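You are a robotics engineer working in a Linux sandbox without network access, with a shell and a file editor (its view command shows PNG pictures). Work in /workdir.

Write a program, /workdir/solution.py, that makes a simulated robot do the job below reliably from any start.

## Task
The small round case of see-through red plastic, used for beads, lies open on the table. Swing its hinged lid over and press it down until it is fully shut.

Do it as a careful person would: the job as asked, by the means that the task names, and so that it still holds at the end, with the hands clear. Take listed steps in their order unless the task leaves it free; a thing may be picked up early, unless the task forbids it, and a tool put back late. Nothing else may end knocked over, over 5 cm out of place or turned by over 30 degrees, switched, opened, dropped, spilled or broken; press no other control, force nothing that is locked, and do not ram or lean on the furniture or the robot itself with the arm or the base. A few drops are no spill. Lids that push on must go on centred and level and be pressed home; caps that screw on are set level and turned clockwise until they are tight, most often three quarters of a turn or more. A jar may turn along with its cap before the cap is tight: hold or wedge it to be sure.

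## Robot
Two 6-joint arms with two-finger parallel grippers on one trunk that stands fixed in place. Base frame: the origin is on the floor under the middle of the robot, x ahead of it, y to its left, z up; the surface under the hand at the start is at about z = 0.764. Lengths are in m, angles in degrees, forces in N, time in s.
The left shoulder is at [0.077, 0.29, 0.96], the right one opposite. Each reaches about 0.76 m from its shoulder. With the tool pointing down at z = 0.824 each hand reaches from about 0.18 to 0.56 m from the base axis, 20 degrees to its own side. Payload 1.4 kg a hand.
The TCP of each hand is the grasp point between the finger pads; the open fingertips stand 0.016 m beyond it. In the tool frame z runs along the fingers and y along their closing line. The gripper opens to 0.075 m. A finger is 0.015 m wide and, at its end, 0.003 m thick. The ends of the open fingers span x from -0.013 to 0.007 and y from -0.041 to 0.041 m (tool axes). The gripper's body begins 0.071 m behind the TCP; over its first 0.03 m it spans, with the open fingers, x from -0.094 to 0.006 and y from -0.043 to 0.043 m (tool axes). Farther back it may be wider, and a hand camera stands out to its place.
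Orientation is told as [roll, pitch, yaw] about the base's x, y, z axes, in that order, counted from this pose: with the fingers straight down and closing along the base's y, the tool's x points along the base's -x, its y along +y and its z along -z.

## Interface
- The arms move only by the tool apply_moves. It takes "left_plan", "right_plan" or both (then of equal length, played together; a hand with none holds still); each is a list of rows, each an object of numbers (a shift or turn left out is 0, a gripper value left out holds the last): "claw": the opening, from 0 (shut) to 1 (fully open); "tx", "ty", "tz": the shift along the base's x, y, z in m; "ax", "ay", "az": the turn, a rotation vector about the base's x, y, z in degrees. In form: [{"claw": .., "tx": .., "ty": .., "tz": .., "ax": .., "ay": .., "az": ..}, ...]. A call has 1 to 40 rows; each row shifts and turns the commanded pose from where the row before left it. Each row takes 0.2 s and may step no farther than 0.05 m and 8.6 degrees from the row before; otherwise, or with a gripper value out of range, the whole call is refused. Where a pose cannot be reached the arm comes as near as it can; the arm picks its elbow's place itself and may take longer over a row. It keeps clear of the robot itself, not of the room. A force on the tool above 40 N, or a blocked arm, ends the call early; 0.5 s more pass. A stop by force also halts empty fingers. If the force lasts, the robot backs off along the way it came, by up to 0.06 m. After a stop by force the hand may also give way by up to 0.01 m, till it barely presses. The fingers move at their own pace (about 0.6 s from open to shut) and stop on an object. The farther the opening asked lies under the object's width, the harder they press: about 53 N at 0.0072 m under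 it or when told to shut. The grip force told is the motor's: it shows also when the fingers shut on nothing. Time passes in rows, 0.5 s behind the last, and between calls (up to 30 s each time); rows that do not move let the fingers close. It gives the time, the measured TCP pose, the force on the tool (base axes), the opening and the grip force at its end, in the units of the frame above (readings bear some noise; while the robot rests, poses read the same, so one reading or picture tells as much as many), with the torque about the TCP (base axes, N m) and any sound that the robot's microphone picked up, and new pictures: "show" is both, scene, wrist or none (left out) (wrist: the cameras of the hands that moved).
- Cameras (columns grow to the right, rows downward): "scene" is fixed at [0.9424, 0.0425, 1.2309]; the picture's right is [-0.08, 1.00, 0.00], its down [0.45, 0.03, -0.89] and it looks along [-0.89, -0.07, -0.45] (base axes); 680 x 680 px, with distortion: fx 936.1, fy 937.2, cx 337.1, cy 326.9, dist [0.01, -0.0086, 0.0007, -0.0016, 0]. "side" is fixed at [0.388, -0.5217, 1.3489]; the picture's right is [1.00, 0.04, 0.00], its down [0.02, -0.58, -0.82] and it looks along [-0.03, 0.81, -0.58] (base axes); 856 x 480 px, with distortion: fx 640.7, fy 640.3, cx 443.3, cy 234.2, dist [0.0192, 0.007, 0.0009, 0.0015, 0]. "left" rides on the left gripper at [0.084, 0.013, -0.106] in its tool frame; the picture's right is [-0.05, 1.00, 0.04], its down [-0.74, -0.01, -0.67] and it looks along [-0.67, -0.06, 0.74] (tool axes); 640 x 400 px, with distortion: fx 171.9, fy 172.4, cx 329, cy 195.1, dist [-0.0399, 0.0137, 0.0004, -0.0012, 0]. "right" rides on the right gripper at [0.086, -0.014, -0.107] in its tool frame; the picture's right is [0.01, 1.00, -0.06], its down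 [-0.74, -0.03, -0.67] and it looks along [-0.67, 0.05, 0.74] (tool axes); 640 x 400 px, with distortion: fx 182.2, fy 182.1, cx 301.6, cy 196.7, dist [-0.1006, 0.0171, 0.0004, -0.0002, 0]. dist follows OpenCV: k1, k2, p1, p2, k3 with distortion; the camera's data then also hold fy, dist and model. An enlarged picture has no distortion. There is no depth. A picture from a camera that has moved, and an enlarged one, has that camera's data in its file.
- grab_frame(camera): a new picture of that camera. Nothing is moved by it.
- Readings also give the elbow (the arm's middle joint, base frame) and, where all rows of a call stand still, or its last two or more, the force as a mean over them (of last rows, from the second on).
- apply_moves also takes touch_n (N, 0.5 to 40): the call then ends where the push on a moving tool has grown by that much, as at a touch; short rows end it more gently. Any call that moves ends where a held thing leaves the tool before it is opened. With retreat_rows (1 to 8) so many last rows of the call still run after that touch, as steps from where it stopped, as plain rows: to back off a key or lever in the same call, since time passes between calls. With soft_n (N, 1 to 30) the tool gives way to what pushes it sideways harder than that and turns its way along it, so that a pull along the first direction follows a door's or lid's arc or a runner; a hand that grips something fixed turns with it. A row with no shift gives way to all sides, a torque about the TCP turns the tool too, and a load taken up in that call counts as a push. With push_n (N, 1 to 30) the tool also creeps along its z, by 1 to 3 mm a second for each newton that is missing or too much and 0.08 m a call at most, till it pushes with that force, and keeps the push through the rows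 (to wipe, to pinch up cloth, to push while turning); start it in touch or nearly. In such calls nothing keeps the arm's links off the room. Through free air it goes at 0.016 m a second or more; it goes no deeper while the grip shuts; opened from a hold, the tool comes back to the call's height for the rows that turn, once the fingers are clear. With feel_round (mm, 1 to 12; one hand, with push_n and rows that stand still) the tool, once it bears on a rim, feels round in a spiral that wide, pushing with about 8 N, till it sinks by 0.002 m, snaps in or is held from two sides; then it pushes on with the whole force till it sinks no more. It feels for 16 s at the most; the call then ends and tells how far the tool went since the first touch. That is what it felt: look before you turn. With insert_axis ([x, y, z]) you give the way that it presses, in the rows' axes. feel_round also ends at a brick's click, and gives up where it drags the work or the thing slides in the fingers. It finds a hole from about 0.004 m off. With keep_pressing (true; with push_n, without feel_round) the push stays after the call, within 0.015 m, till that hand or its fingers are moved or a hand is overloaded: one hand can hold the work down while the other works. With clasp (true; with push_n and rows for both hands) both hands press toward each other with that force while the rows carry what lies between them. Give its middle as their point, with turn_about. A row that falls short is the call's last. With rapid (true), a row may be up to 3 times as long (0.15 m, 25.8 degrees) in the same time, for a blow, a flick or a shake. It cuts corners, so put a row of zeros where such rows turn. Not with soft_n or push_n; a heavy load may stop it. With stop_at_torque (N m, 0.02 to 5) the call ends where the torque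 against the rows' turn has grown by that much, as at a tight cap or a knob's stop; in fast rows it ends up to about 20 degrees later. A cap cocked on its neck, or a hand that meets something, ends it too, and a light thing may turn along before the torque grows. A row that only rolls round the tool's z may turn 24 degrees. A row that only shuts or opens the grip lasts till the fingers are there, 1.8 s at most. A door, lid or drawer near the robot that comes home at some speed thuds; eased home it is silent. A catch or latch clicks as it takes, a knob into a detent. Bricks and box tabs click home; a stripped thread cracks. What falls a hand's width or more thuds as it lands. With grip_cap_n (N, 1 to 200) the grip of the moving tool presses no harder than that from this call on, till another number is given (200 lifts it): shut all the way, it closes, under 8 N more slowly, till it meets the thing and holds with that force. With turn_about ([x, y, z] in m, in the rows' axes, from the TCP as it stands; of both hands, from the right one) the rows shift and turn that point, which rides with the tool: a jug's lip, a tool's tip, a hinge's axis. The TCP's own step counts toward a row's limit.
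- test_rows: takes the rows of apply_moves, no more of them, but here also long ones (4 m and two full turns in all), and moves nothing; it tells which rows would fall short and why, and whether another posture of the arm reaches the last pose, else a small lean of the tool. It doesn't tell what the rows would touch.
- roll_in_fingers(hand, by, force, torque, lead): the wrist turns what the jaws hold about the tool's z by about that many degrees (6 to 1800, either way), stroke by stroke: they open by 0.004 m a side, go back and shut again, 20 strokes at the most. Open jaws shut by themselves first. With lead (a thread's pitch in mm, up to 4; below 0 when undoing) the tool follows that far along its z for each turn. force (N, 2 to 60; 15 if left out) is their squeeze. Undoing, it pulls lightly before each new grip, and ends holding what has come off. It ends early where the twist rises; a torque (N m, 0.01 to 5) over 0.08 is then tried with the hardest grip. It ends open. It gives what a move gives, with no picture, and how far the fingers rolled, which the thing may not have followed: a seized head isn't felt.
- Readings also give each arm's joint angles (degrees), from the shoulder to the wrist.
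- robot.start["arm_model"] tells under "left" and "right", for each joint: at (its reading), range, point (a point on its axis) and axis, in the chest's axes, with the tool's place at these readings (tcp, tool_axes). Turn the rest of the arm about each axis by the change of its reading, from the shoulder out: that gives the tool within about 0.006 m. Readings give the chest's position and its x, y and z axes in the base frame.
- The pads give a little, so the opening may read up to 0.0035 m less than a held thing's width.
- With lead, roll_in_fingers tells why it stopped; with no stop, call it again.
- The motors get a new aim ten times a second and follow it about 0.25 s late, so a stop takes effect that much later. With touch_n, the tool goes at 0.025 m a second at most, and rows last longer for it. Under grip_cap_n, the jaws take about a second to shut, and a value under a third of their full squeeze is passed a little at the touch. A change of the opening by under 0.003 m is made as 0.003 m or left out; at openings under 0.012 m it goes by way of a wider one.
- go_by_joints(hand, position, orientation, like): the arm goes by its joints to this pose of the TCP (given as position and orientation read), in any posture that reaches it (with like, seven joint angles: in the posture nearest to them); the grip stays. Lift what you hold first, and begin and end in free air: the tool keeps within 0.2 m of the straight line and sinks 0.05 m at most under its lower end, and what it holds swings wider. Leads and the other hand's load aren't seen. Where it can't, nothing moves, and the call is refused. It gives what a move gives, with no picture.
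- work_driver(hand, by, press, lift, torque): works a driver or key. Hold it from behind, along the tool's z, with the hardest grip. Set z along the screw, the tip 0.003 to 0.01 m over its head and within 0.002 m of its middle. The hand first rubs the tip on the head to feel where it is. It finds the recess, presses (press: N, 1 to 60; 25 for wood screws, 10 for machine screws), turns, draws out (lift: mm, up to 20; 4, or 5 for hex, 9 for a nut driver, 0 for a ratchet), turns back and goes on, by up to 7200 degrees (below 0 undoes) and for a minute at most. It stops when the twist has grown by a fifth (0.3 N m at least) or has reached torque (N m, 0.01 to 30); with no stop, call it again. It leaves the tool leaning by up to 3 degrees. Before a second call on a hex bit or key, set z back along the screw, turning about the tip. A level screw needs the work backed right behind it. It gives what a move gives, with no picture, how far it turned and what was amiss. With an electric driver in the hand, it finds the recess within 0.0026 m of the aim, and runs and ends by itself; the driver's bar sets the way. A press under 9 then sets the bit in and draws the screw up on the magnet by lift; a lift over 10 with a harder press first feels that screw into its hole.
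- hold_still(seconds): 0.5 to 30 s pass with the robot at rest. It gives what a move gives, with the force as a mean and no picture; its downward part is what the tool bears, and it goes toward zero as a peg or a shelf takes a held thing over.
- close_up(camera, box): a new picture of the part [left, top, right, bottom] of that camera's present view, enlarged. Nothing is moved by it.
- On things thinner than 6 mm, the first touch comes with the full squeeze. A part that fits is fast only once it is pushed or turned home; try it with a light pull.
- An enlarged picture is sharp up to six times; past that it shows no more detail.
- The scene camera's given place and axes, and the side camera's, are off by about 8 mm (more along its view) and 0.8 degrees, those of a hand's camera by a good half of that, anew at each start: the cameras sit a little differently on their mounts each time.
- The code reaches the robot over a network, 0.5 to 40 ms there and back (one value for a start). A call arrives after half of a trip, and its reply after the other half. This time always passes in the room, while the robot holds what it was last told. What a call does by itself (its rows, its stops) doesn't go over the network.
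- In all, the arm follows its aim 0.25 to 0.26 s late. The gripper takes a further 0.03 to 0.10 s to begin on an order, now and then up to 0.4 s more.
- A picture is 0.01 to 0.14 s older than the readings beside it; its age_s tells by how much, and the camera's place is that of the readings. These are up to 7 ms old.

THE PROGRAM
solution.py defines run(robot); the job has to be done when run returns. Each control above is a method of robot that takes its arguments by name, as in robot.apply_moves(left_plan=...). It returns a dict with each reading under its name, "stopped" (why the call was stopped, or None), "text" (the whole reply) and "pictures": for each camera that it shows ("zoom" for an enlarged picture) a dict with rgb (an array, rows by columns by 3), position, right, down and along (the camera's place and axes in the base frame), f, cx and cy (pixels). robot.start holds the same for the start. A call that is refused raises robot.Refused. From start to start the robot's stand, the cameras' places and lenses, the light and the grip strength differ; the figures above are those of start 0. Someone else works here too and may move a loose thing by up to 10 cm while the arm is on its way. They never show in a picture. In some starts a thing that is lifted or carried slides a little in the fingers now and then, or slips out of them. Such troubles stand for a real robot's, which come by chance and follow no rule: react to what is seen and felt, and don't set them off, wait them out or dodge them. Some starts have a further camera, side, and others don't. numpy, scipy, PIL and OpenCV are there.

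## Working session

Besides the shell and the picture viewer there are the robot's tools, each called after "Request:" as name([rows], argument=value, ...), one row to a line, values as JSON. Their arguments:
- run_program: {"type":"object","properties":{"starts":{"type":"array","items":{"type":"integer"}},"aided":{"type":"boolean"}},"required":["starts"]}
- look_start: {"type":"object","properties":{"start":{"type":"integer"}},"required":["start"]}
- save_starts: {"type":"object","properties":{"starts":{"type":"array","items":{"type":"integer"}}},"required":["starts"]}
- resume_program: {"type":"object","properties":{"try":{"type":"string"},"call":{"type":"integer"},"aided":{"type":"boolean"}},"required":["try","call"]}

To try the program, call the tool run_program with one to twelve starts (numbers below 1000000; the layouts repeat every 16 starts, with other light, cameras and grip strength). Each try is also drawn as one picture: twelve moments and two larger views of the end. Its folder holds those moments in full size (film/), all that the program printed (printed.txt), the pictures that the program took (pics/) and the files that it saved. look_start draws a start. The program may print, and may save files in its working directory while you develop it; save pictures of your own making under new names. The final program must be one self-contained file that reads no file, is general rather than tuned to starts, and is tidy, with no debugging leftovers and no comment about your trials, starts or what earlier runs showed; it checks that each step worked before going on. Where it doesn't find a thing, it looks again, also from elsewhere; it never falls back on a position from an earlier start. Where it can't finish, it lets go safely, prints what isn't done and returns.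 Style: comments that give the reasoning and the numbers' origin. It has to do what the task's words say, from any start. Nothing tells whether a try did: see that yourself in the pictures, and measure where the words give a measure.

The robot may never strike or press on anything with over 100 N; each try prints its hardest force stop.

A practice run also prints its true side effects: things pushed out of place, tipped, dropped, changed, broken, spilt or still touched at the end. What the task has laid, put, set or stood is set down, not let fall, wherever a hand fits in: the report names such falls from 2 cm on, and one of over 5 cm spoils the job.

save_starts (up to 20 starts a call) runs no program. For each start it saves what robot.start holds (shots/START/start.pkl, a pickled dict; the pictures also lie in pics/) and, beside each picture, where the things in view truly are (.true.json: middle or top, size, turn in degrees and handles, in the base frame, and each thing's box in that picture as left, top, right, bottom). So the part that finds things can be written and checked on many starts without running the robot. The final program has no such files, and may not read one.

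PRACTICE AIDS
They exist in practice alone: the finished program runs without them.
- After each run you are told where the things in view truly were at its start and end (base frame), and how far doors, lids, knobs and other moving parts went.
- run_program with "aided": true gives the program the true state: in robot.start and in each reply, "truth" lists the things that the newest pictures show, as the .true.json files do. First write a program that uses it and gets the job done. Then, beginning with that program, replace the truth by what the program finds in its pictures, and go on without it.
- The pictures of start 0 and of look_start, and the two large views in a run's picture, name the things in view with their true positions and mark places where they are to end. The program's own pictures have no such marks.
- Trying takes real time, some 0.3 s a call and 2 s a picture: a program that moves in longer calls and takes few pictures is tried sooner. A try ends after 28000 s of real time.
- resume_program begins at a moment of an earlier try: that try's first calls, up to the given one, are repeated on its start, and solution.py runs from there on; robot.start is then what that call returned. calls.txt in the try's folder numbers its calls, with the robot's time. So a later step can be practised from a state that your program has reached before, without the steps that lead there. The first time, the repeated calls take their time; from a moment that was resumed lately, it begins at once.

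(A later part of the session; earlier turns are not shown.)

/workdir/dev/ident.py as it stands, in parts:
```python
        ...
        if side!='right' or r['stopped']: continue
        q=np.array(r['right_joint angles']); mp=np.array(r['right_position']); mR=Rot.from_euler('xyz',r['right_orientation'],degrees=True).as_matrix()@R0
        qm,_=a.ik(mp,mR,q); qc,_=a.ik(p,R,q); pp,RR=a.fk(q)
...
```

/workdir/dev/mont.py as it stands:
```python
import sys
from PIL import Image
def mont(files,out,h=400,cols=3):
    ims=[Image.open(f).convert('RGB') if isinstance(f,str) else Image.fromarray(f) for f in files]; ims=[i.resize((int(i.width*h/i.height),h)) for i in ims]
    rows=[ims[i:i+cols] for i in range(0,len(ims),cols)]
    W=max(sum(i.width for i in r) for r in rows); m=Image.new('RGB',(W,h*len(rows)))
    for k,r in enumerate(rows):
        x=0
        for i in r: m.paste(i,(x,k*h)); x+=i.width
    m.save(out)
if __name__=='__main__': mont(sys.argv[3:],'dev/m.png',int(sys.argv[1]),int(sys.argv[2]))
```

View /workdir/dev/m.png

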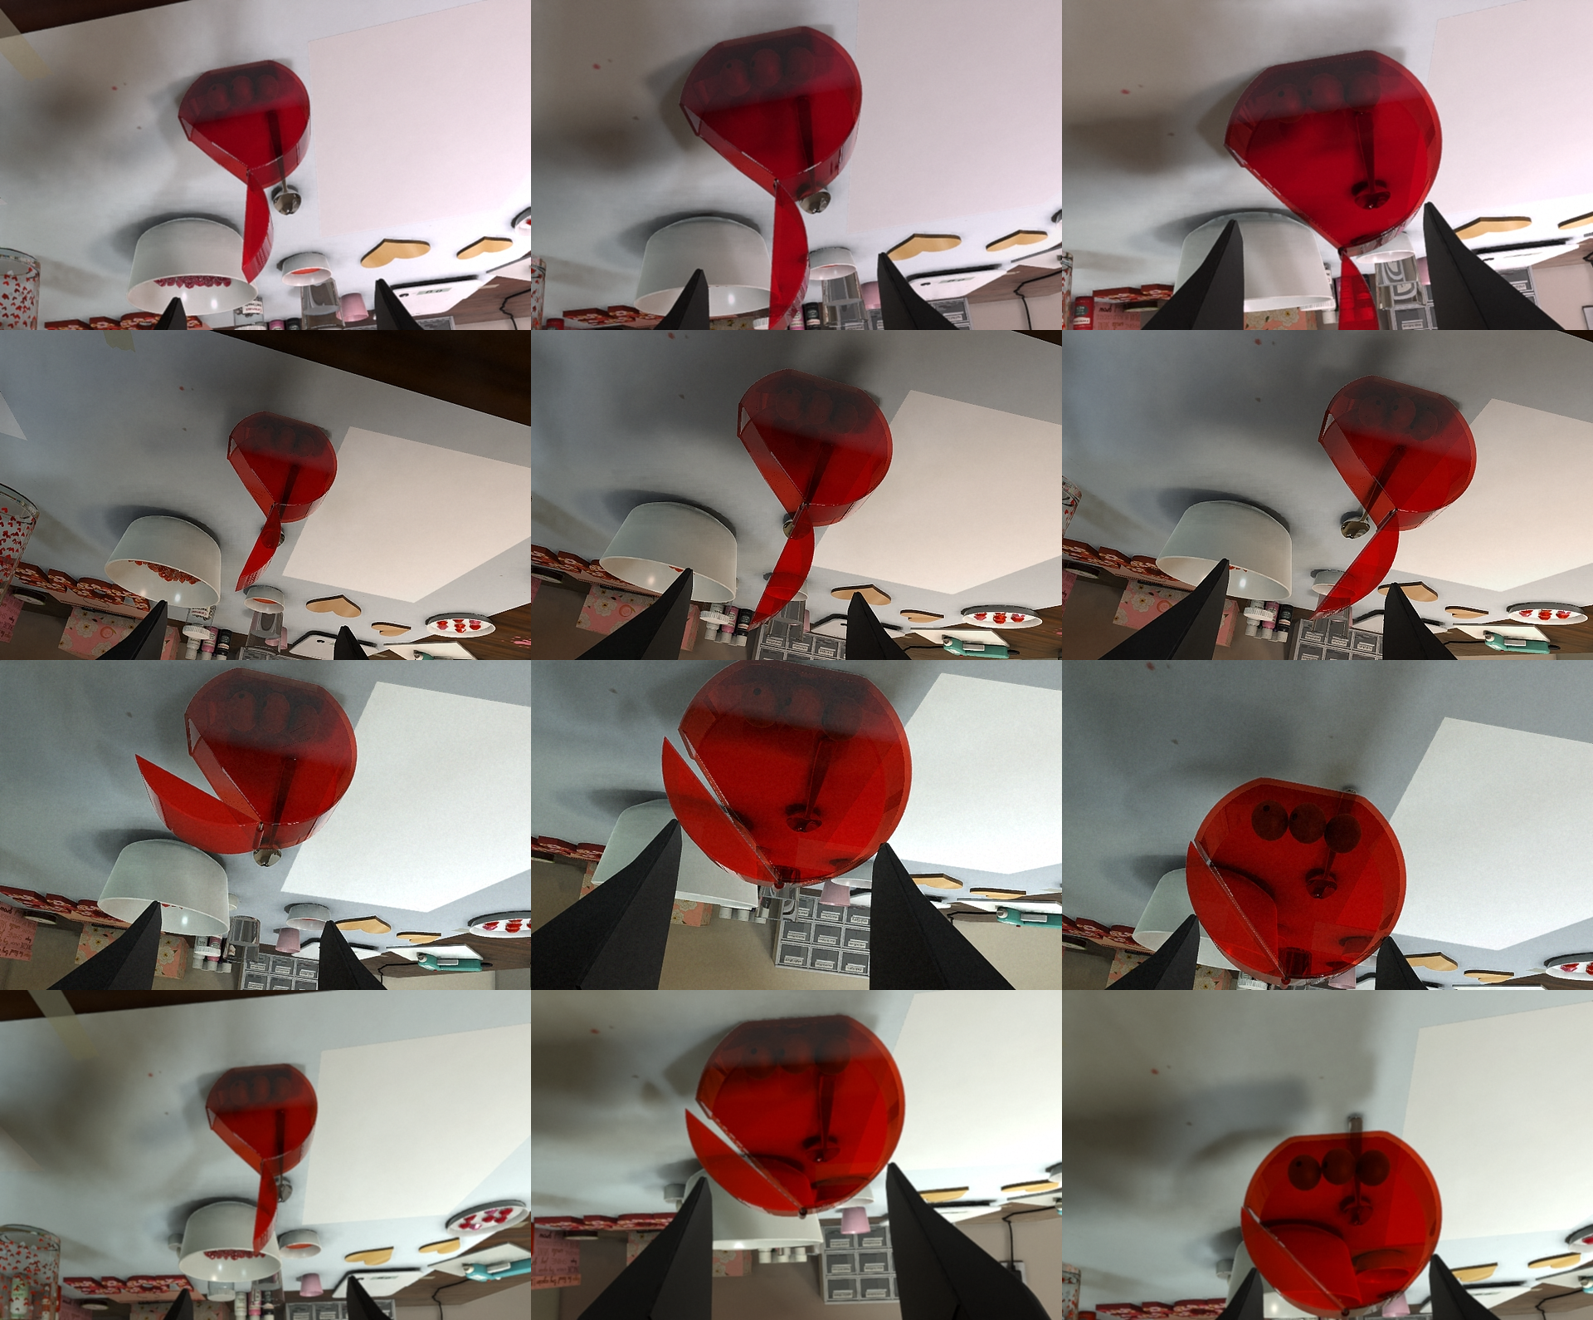

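```bash
cd /workdir; cat > dev/vis.py <<'EOF'
import cv2
import numpy as np
from scipy.spatial.transform import Rotation as Rot

class View:
    def __init__(self, picture):
        self.rgb = np.asarray(picture["rgb"], np.float32)
        self.size = np.array(self.rgb.shape[1::-1])
        self.position = np.array(picture["position"], float)
        self.axes = np.array([picture[k] for k in ("right", "down", "along")], float).T
        self.focal = np.array([picture["f"], picture.get("fy", picture["f"])], float)
        self.middle = np.array([picture["cx"], picture["cy"]], float)
        self.dist = np.array(picture.get("dist", np.zeros(5)), float)
        self.colour = cv2.GaussianBlur(self.rgb, (0, 0), 1.0) * np.float32([0.5, 1, 1])
    def project(self, points):
        local = (np.asarray(points) - self.position) @ self.axes
        flat = local[..., :2] / np.maximum(local[..., 2:], 0.01)
        r2 = (flat ** 2).sum(-1, keepdims=True)
        return self.middle + self.focal * flat * (1 + self.dist[0] * r2 + self.dist[1] * r2 ** 2)
    def shows(self, pixels):
        return np.all((pixels >= 2) & (pixels < self.size - 3), axis=-1)
    def scale(self, point):
        return self.focal[0] / max((point - self.position) @ self.axes[:, 2], 0.01)

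def outline(view, solids, hiding=(), spacing=0.002):
    """weights (n x vertices), normals"""
    corners = np.vstack(solids)
    pixels = view.project(corners).astype(np.float32)
    step = spacing * view.scale(corners.mean(0))
    firsts = np.cumsum([0] + [len(s) for s in solids])
    hulls = [a + cv2.convexHull(pixels[a:b], returnPoints=False).ravel() for a, b in zip(firsts, firsts[1:])]
    covers = [pixels[h] for h in hulls] + [cv2.convexHull(view.project(s).astype(np.float32)) for s in hiding]
    weights, normals = [], []
    for k, hull in enumerate(hulls):
        nxt = np.roll(hull, -1)
        sides = pixels[nxt] - pixels[hull]
        lengths = np.linalg.norm(sides, axis=1)
        ends = np.cumsum(lengths)
        for s in np.arange(step / 2, ends[-1], step):
            i = np.searchsorted(ends, s)
            back = (ends[i] - s) / lengths[i]
            at = tuple(map(float, pixels[nxt[i]] - back * sides[i]))
            if all(cv2.pointPolygonTest(c, at, True) < -1.5 for j, c in enumerate(covers) if j != k):
                w = np.zeros(len(corners)); w[hull[i]], w[nxt[i]] = back, 1 - back
                weights.append(w); normals.append([sides[i, 1] / lengths[i], -sides[i, 0] / lengths[i]])
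    return np.array(weights), np.array(normals)

def edge_offsets(view, pixels, normals, reach):
    steps = np.arange(-np.ceil(reach) - 1, np.ceil(reach) + 1.25, 0.5)
    tangents = normals[:, ::-1] * [1, -1]
    profile = 0
    for side in (-2, 0, 2):
        at = (pixels + side * tangents)[:, None] + steps[:, None] * normals[:, None]
        profile = profile + cv2.remap(view.colour, at.astype(np.float32), None, cv2.INTER_LINEAR, borderMode=cv2.BORDER_REPLICATE) / 3
    rise = np.linalg.norm(profile[:, 4:] - profile[:, :-4], axis=2)
    steps = steps[2:-2]
    peak = np.zeros_like(rise, bool)
    peak[:, 1:-1] = (rise[:, 1:-1] >= rise[:, :-2]) & (rise[:, 1:-1] >= rise[:, 2:])
    merit = rise * peak * np.exp(-(steps / reach) ** 2)
    best = merit.argmax(1)
    return steps[best], (rise * peak)[np.arange(len(best)), best]

def fit(view, shape, start, spread, hiding=(), reaches=(8, 6, 4, 3, 2, 2, 1.5, 1.5), prior=None, keep=None):
    x = np.array(start, float); spread = np.array(spread, float)
    prior = x.copy() if prior is None else prior
    for reach in reaches:
        solids = shape(x); corners = np.vstack(solids)
        mm = view.scale(corners.mean(0)) / 1000
        weights, normals = outline(view, solids, hiding)
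        pixels = view.project(weights @ corners)
        seen = view.shows(pixels)
        if keep is not None: seen &= weights @ keep > 0.1
        if seen.sum() < 10: return x, 0.0, None
        weights, normals, pixels = weights[seen], normals[seen], pixels[seen]
        reach_px = max(reach * mm, 2.5)
        offsets, strength = edge_offsets(view, pixels, normals, reach_px)
        J = np.array([((view.project(weights @ np.vstack(shape(x + d))) - pixels) * normals).sum(1) / 1e-3 for d in np.diag(spread) * 1e-3]).T
        move = np.zeros(len(x))
        for _ in range(5):
            w = strength / (strength + 15) / ((reach_px / 4) ** 2 + (offsets - J @ move) ** 2) / 2
            move = np.linalg.solve(J.T @ (J * w[:, None]) + np.eye(len(x)), J.T @ (w * offsets) + (prior - x) / spread)
        x += move * spread
    res = offsets - J @ move
    return x, np.mean((np.abs(res) < max(0.5 * mm, 1.0)) & (strength > 4)), (pixels, res/mm)

def prism(profile, half):
    return np.array([[s, y, z] for s in (-half, half) for y, z in profile])

def draw(view, solids, img=None, col=(0,255,0)):
    img = view.rgb.astype(np.uint8).copy() if img is None else img
    w, n = outline(view, solids)
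    for p in view.project(w @ np.vstack(solids)):
        cv2.circle(img, (int(round(p[0])), int(round(p[1]))), 1, col, -1)
    return img
EOF
cat > dev/calib.py <<'EOF'
import sys,pickle,glob; sys.path.insert(0,'dev')
from vis import *
from mont import mont
np.set_printoptions(precision=2,suppress=True,linewidth=200)
S0=np.array([0.036,0.012,0.012,0.0,90,0.042,0.0,90,0,0.042])
def shape(x,S=None):
    foot,hb,hl,_,mouth,hz,top,lend,lstart,RL=x[7:] if len(x)>7 else S0
    R=0.042; f=np.arccos(foot/R)
    a=np.r_[np.linspace(np.radians(mouth),np.pi-f,10),np.linspace(np.pi+f,2*np.pi+np.radians(top),24)]
    body=prism(np.c_[-R*np.sin(a),R*np.cos(a)],hb)
    a=np.radians(np.linspace(lstart,lend,14)); H=np.array([0,0,hz])
    lid=Rot.from_euler('x',-x[6],degrees=True).apply(prism(np.c_[-RL*np.sin(a),RL*np.cos(a)],hl)-H)+H
    T=Rot.from_euler('xyz',x[3:6],degrees=True)
    return [T.apply(body)+x[:3],T.apply(lid)+x[:3]]
out=[];ims=[]
for f in sorted(glob.glob('runs/006*/snaps.pkl')):
    P=pickle.load(open(f,'rb'))
    for tag in ('far','back'):
        side,pic,r=P[tag]; t={k['name']:k for k in r['truth']}; v=View(pic)
        l=t['bead case lid']; c=np.array(l['pivot'])-[0,0,0.042]
        x=np.r_[c,0,0,t['round bead case']['yaw']+90,l['now']]; x0=x.copy()
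        red=((v.rgb[...,0]>2*v.rgb[...,1])&(v.rgb[...,0]>35)).astype(np.uint8)
        dt=cv2.distanceTransform(np.pad(red,1),cv2.DIST_L2,3)[1:-1,1:-1]; p0=v.project(c)
        yy,xx=np.mgrid[:dt.shape[0],:dt.shape[1]]; dt[np.hypot(xx-p0[0],yy-p0[1])>70]=0
        py,px=np.unravel_index(dt.argmax(),dt.shape)
        x[:3]+=v.axes[:,:2]@(np.array([px,py])-p0)/v.scale(c)
        sp=[.03,.03,.03,4,4,10,20]
        x,q,_=fit(v,shape,x,sp,reaches=(12,10,8,8,6,6,4,3,2,2,1.5,1.5))
        y,q2,_=fit(v,shape,np.r_[x,S0],sp+[.002,.002,.002,1,3,.002,3,3,3,.001],reaches=(3,2,2,1.5,1.5))
        if tag=='far': print(f[14:16],side,'dpos',(x-x0)[:3]*1000,'drot',(x-x0)[3:],round(q,2),round(q2,2))
        if q2>0.8: out.append(y[7:])
        if tag=='back': ims.append(draw(v,shape(x)))
print(np.median(out,0)*[1000,1000,1000,1,1,1000,1,1,1,1000],np.std(out,0)*[1000,1000,1000,1,1,1000,1,1,1,1000],len(out))
mont(ims[:6],'dev/m.png',400,3)
EOF
python3 dev/calib.py
```

```text
17 left dpos [ 19.29 -13.6   10.46] drot [-2.34 -1.63 -0.15 -3.88] 0.67 0.86
18 right dpos [ 14.59 -11.25  -4.99] drot [-2.15  0.64 -0.86 -3.4 ] 0.72 0.91
19 left dpos [  2.08  28.55 -16.21] drot [ 1.57  4.85 -3.24  9.47] 0.56 0.78
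20 right dpos [  9.81  -4.61 -13.35] drot [-1.55  3.19 -1.07 -4.3 ] 0.72 0.88
22 right dpos [-0.02  1.3  -3.52] drot [ 2.38  1.92 -2.03 -3.71] 0.73 0.88
24 right dpos [  9.16 -12.05 -24.41] drot [-1.81  8.43 -9.58 -4.  ] 0.71 0.8
25 left dpos [ 14.31  -1.47 -11.05] drot [-0.44  1.8  -3.47 -5.09] 0.75 0.89
26 right dpos [12.37  8.92 -5.88] drot [ 4.67  2.12 -4.68 33.04] 0.58 0.68
27 right dpos [ 10.    -2.81 -11.71] drot [-1.22  2.2   1.14 -3.8 ] 0.71 0.86
28 right dpos [  8.21  -5.55 -12.32] drot [-1.94  0.96 -1.51 -5.16] 0.72 0.86
29 left dpos [ 3.48  5.78 -3.23] drot [ 1.93  0.63 -3.53 -4.03] 0.75 0.88
31 right dpos [  2.59  -5.68 -16.  ] drot [-1.26  1.99 -1.83 16.97] 0.62 0.79
[36.65 10.84 10.63  0.   95.46 41.42 -1.14 91.69 -0.75 42.4 ] [0.23 0.16 1.92 0.   0.28 1.24 0.29 1.41 1.02 0.32] 14
```

```bash
cd /workdir; python3 - <<'EOF'
s=open('dev/calib.py').read()
s=s.replace("S0=np.array([0.036,0.012,0.012,0.0,90,0.042,0.0,90,0,0.042])","S0=np.array([0.0365,0.011,0.011,0.0,95,0.042,0.0,95,0,0.042])")
s=s.replace("sp=[.03,.03,.03,4,4,10,20]","sp=[.03,.03,.03,4,4,10,0.1]").replace("reaches=(12,10,8,8,6","reaches=(25,20,15,12,10,8,8,6")
open('dev/calib.py','w').write(s)
EOF
python3 dev/calib.py
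```

```text
17 left dpos [ 15.42 -13.67  13.68] drot [-1.92 -1.58  0.86 -0.02] 0.83 0.99
18 right dpos [  9.99 -11.52  -0.72] drot [-2.03  0.85  1.14 -0.01] 0.84 0.92
19 left dpos [ -0.66  27.72 -13.36] drot [ 5.08  5.   -1.18 -0.02] 0.85 0.92
20 right dpos [  7.51  -4.93 -10.99] drot [-0.43  3.93 -0.23 -0.02] 0.86 0.92
22 right dpos [-3.69  0.85  0.15] drot [ 3.14  2.27 -0.8  -0.01] 0.88 0.94
24 right dpos [  6.4  -12.19 -20.08] drot [ 0.3   2.63 -3.54 -0.01] 0.8 0.88
25 left dpos [11.82 -1.67 -8.6 ] drot [ 0.74  2.56 -2.57 -0.02] 0.89 0.94
26 right dpos [ 6.71  7.72 -0.63] drot [ 4.31  1.04 -3.35 -0.02] 0.85 0.94
27 right dpos [ 7.17 -3.15 -8.98] drot [-0.37  2.67  2.04 -0.01] 0.83 0.94
28 right dpos [ 5.98 -5.65 -9.93] drot [-0.61  1.84 -0.57 -0.01] 0.89 0.95
29 left dpos [ 0.5   5.42 -0.36] drot [ 2.87  1.11 -2.79 -0.01] 0.85 0.95
31 right dpos [  0.14  -5.8  -13.4 ] drot [-0.53  2.68 -1.39 -0.02] 0.9 0.94
[36.77 10.83 12.87  0.   96.57 42.2  -0.49 95.54  0.33 42.31] [0.19 0.18 1.09 0.   0.28 0.42 0.43 0.7  0.67 0.24] 24
```

View /workdir/dev/m.png

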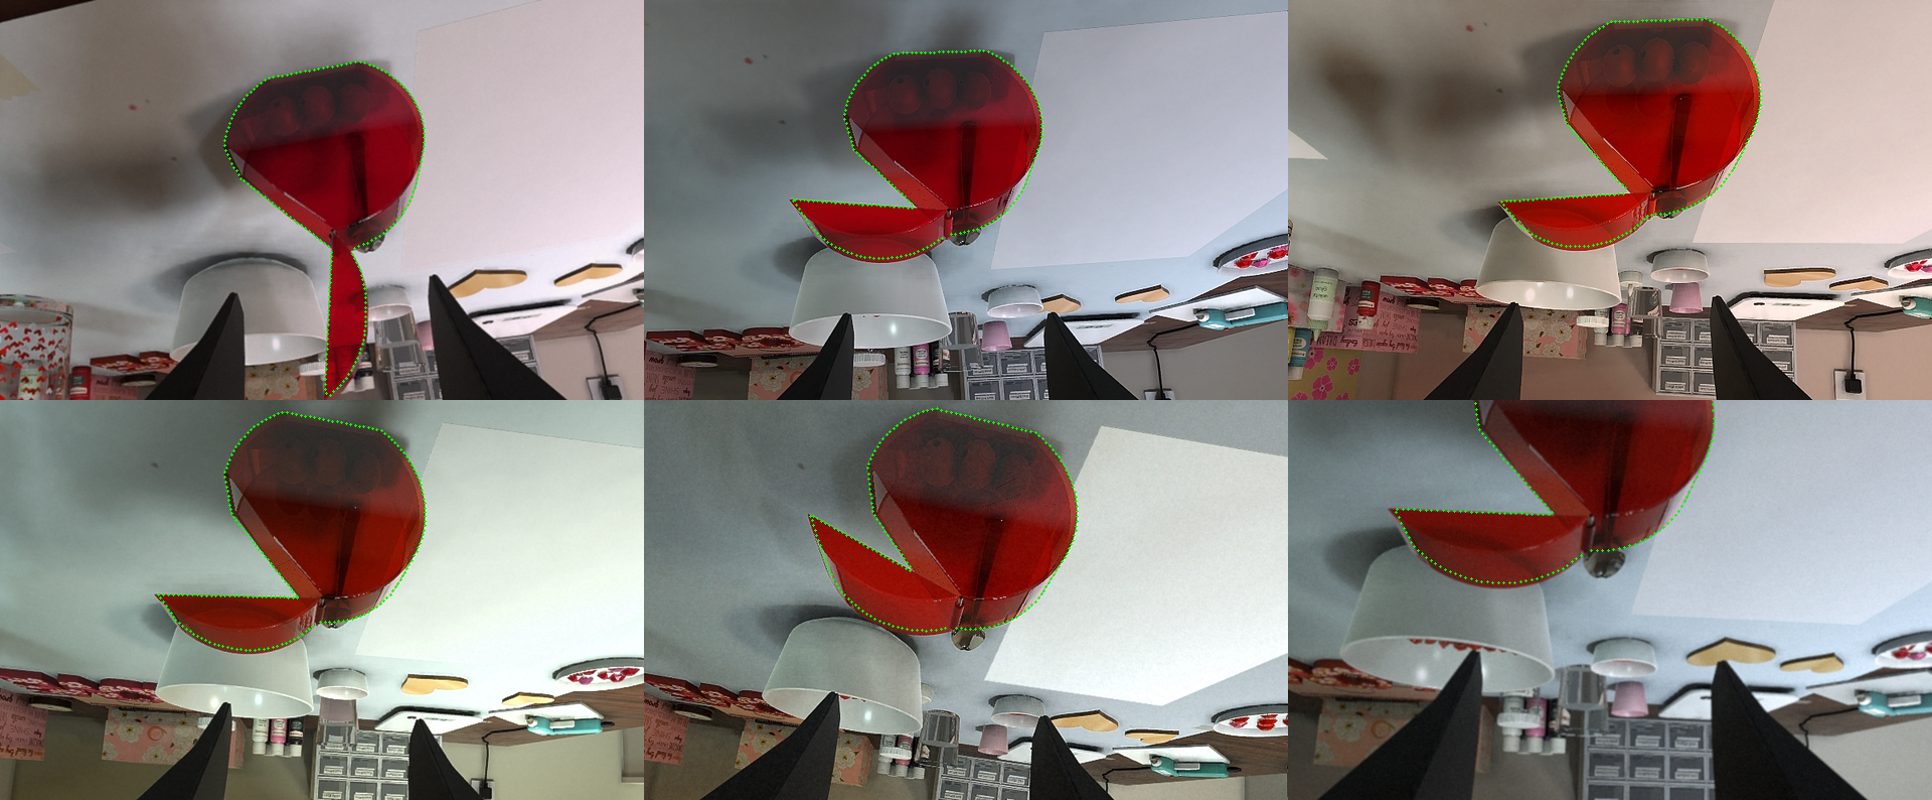

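```bash
cd /workdir; sed -i 's/^S0=.*/S0=np.array([0.0367,0.011,0.013,0.0,96.5,0.0422,0.0,95.5,0,0.0423])/' dev/calib.py; python3 dev/calib.py | tail -4
cat > dev/calf.py <<'EOF'
import sys,pickle,glob; sys.path.insert(0,'dev')
from vis import *
from mont import mont
np.set_printoptions(precision=2,suppress=True,linewidth=200)
R0=np.diag([-1.,1,-1])
S0=np.array([0.0025,0.0105,-0.016,0.0])
out=[];ims=[]
for f in sorted(glob.glob('runs/006*/snaps.pkl')):
    P=pickle.load(open(f,'rb')); line=[]
    for tag in ('far','behind','back'):
        side,pic,r=P[tag]; v=View(pic)
        mp=np.array(r[side+'_position']); mR=Rot.from_euler('xyz',r[side+'_orientation'],degrees=True).as_matrix()@R0; g=r[side+'_finger_gap']
        def shape(x):
            w0,wb,xb,yin=x[3:] if len(x)>3 else S0
            F=np.array([[a,y,0.016] for a in (-0.002,0.005) for y in (0,w0)]+[[xb,yin,-0.004],[0.005,0,-0.014],[0.005,wb,-0.014]])+[0,g/2,0]
            return [(F*[1,s,1]+x[:3])@mR.T+mp for s in (1,-1)]
        keep=np.array(([1]*4+[0]*3)*2)
        best=None
        for dx in (-.006,0,.006):
          for dy in (-.006,0,.006):
            x,q,_=fit(v,shape,[dx,dy,0],[.01]*3,reaches=(5,4,3,2,1.5,1,1),keep=keep)
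            if best is None or q>best[1]: best=(x,q)
        x,q=best
        y,q2,_=fit(v,shape,np.r_[x,S0],[.01]*3+[.001,.003,.005,.002],reaches=(2,1.5,1,1),keep=keep)
        line+=[x*1000,round(q,2)]
        if q2>0.85 and tag!='far': out.append(y)
        if tag=='back':
            im=draw(v,shape(x)); c=v.project(np.vstack(shape(x)).mean(0)).astype(int); ims.append(im[c[1]-50:c[1]+70,c[0]-190:c[0]+190])
    print(f[14:16],side,*line)
print(np.mean(out,0)*1000,np.std(out,0)*1000,len(out))
mont(ims[:6],'dev/m.png',170,3)
EOF
python3 dev/calf.py
```

```text
28 right dpos [ 5.61 -5.78 -9.33] drot [-0.86  1.9  -0.1  -0.01] 0.94 0.94
29 left dpos [0.12 5.22 0.2 ] drot [ 2.38  1.03 -2.33 -0.01] 0.95 0.96
31 right dpos [  0.11  -6.   -13.09] drot [-0.67  3.   -0.84 -0.01] 0.95 0.92
[36.8  10.85 13.18  0.   96.67 42.25 -0.6  95.63  0.46 42.3 ] [0.16 0.21 0.4  0.   0.29 0.18 0.42 0.55 0.53 0.16] 24
17 left [-8.68  0.04  3.16] 0.68 [-9.82  0.36  5.09] 0.61 [  1.4    6.48 -12.05] 0.72
18 right [-7.01 -5.07  0.49] 0.64 [-7.91 -5.11  3.99] 0.75 [-7.99 -5.11  3.9 ] 0.73
19 left [-5.95  0.57 -2.53] 0.72 [-7.14  0.37 -0.49] 0.62 [-7.19  0.71 -0.22] 0.65
20 right [-7.81  3.19  3.29] 0.7 [-9.1   2.88  5.49] 0.65 [-9.29  2.92  5.68] 0.63
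22 right [ 1.48 -5.68 -5.11] 0.62 [-2.48 -6.15 -9.43] 0.64 [ 1.94 -6.52 -4.44] 0.71
24 right [-0.13 -2.36 10.18] 0.64 [ 0.51 -2.56  9.64] 0.7 [-0.11 -2.55  9.45] 0.6
25 left [-8.07 -1.63  7.51] 0.67 [  1.31  -5.24 -10.14] 0.64 [-8.65 -1.24  9.  ] 0.55
26 right [ 4.85 -7.85 -7.81] 0.68 [-2.48 -3.66  5.7 ] 0.7 [-2.83 -3.2   5.04] 0.64
27 right [-4.03 -1.23  6.75] 0.77 [-3.9  -1.46  5.49] 0.66 [  9.36   4.51 -16.23] 0.65
28 right [  9.73   4.34 -13.95] 0.68 [-1.35  0.26  6.68] 0.64 [-1.3   0.71  6.81] 0.74
29 left [ 1.04  2.93 -3.81] 0.72 [ 0.56  3.57 -1.71] 0.63 [ 0.77  3.63 -1.03] 0.82
31 right [3.6  0.95 2.09] 0.65 [3.54 1.09 2.35] 0.68 [3.03 1.29 1.74] 0.66
[ -1.97  -0.67   1.44   3.07   8.53 -19.78  -0.76] [4.39 2.92 4.18 0.13 0.16 1.11 0.24] 20
```

View /workdir/dev/m.png

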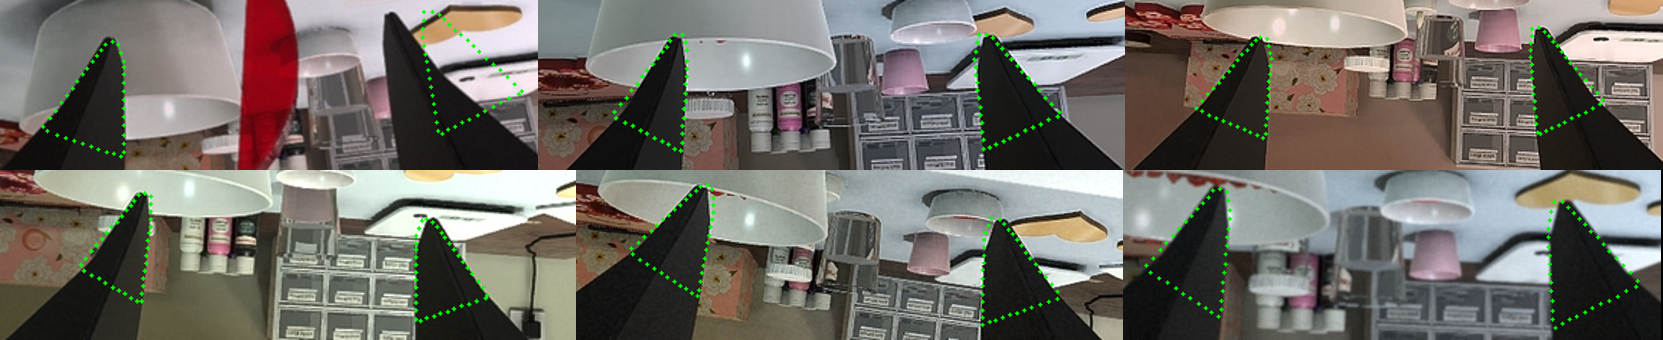

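```bash
cd /workdir; cat >> dev/vis.py <<'EOF'

def edge_field(view, blur):
    dx, dy = (cv2.Sobel(view.colour, -1, *o) / 8 for o in ((1, 0), (0, 1)))
    xx, yy, xy = (dx * dx).sum(2), (dy * dy).sum(2), (dx * dy).sum(2)
    field = np.dstack([xx - yy, 2 * xy]) / (xx + yy + 9)[..., None]
    return cv2.GaussianBlur(field, (0, 0), blur) * np.hypot(1, blur / 1.8)

def scan(view, field, solids, shifts, hiding=(), keep=None, spacing=0.006):
    weights, normals = outline(view, solids, hiding, spacing)
    if keep is not None:
        k = weights @ keep > 0.1; weights, normals = weights[k], normals[k]
    at = view.project(weights @ np.vstack(solids) + shifts[:, None]).astype(np.float32)
    got = cv2.remap(field, at, None, cv2.INTER_LINEAR)
    want = np.c_[normals[:, 0] ** 2 - normals[:, 1] ** 2, 2 * normals[:, 0] * normals[:, 1]]
    return (got * want).sum(2).mean(1)
def grid(*axes): return np.stack(np.meshgrid(*axes, indexing='ij'), -1).reshape(-1, len(axes))
EOF
cat > dev/calf.py <<'EOF'
import sys,pickle,glob; sys.path.insert(0,'dev')
from vis import *
from mont import mont
np.set_printoptions(precision=1,suppress=True,linewidth=200)
R0=np.diag([-1.,1,-1])
S0=np.array([0.003,0.0085,-0.02,-0.004])
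for it in range(3):
  out=[];ims=[]
  for f in sorted(glob.glob('runs/006*/snaps.pkl')):
    P=pickle.load(open(f,'rb')); line=[]
    for tag in ('far','behind','back'):
        side,pic,r=P[tag]; v=View(pic)
        mp=np.array(r[side+'_position']); mR=Rot.from_euler('xyz',r[side+'_orientation'],degrees=True).as_matrix()@R0; g=r[side+'_finger_gap']
        def shape(x):
            w0,wb,xb,x0=x[3:] if len(x)>3 else S0
            F=np.array([[0.005,0,0.016],[0.005,w0,0.016],[x0,0,0.016],[xb,0,-0.004],[0.005,0,-0.014],[0.005,wb,-0.014]])+[0,g/2,0]
            return [(F*[1,s,1]+x[:3])@mR.T+mp for s in (1,-1)]
        keep=np.array(([1]*3+[0]*3)*2)
        a=np.arange(-.015,.0151,.0015); G=grid(a,a,a)
        sc=scan(v,edge_field(v,0.0008*v.scale(mp)),shape(np.zeros(3)),G@mR.T,keep=keep,spacing=0.002)
        x,q,_=fit(v,shape,G[sc.argmax()],[.01]*3,reaches=(2,1.5,1,1),keep=keep)
        y,q2,_=fit(v,shape,np.r_[x,S0],[.01]*3+[.001,.003,.005,.005],reaches=(2,1.5,1,1),keep=keep)
        line+=[x*1000,round(q,2)]
        if q2>0.85 and tag!='far': out.append(y)
    if it==2: print(f[14:16],side,*line)
  print(np.mean(out,0)*1000,np.std(out,0)*1000,len(out)); S0=np.median(out,0)[3:]
EOF
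python3 dev/calf.py
```

```text
[ -1.8  -0.9   0.5   2.9   8.3 -23.2  -5.7] [4.4 2.9 4.4 0.1 0.2 0.5 0.4] 24
[ -1.7  -0.9   0.4   2.8   8.3 -23.4  -5.9] [4.4 2.9 4.3 0.1 0.2 0.5 0.4] 24
17 left [-7.9  0.3  2.2] 1.0 [-7.7  0.3  2. ] 1.0 [-7.6  0.6  2.4] 1.0
18 right [-6.2 -5.1 -0.1] 1.0 [-6.  -5.   0.2] 0.96 [-5.9 -5.   0.1] 1.0
19 left [-4.7  0.7 -4. ] 1.0 [-4.8  0.4 -3.9] 1.0 [-5.   0.7 -3.5] 1.0
20 right [-7.1  3.1  2.5] 1.0 [-6.8  2.9  2.7] 1.0 [-7.   3.   2.5] 0.98
22 right [ 3.4 -5.9 -8.1] 0.98 [ 4.1 -6.2 -8.7] 1.0 [ 4.2 -6.5 -8.5] 1.0
24 right [ 2.  -2.3  6.4] 1.0 [ 2.4 -2.5  6.4] 1.0 [ 2.  -2.5  6.3] 1.0
25 left [-6.9 -1.4  5.8] 1.0 [-7.  -1.   5.6] 1.0 [-6.8 -1.2  6.1] 0.98
26 right [-1.  -3.5  2. ] 1.0 [-0.8 -3.6  2.4] 1.0 [-0.9 -3.2  1.8] 1.0
27 right [-2.  -1.3  2.8] 0.96 [-1.9 -1.5  2.4] 0.98 [-1.8 -1.2  2.7] 1.0
28 right [0.8 0.6 2.8] 0.98 [0.6 0.3 3. ] 0.96 [0.8 0.8 3.1] 0.98
29 left [ 2.2  3.3 -5.6] 1.0 [ 2.5  3.6 -5.4] 1.0 [ 2.6  3.6 -5.4] 1.0
31 right [ 5.2  0.9 -1.7] 1.0 [ 5.3  1.2 -1.5] 0.98 [ 5.   1.4 -2. ] 1.0
[ -1.6  -0.9   0.4   2.8   8.2 -23.6  -6. ] [4.4 2.9 4.3 0.1 0.2 0.6 0.4] 24
```

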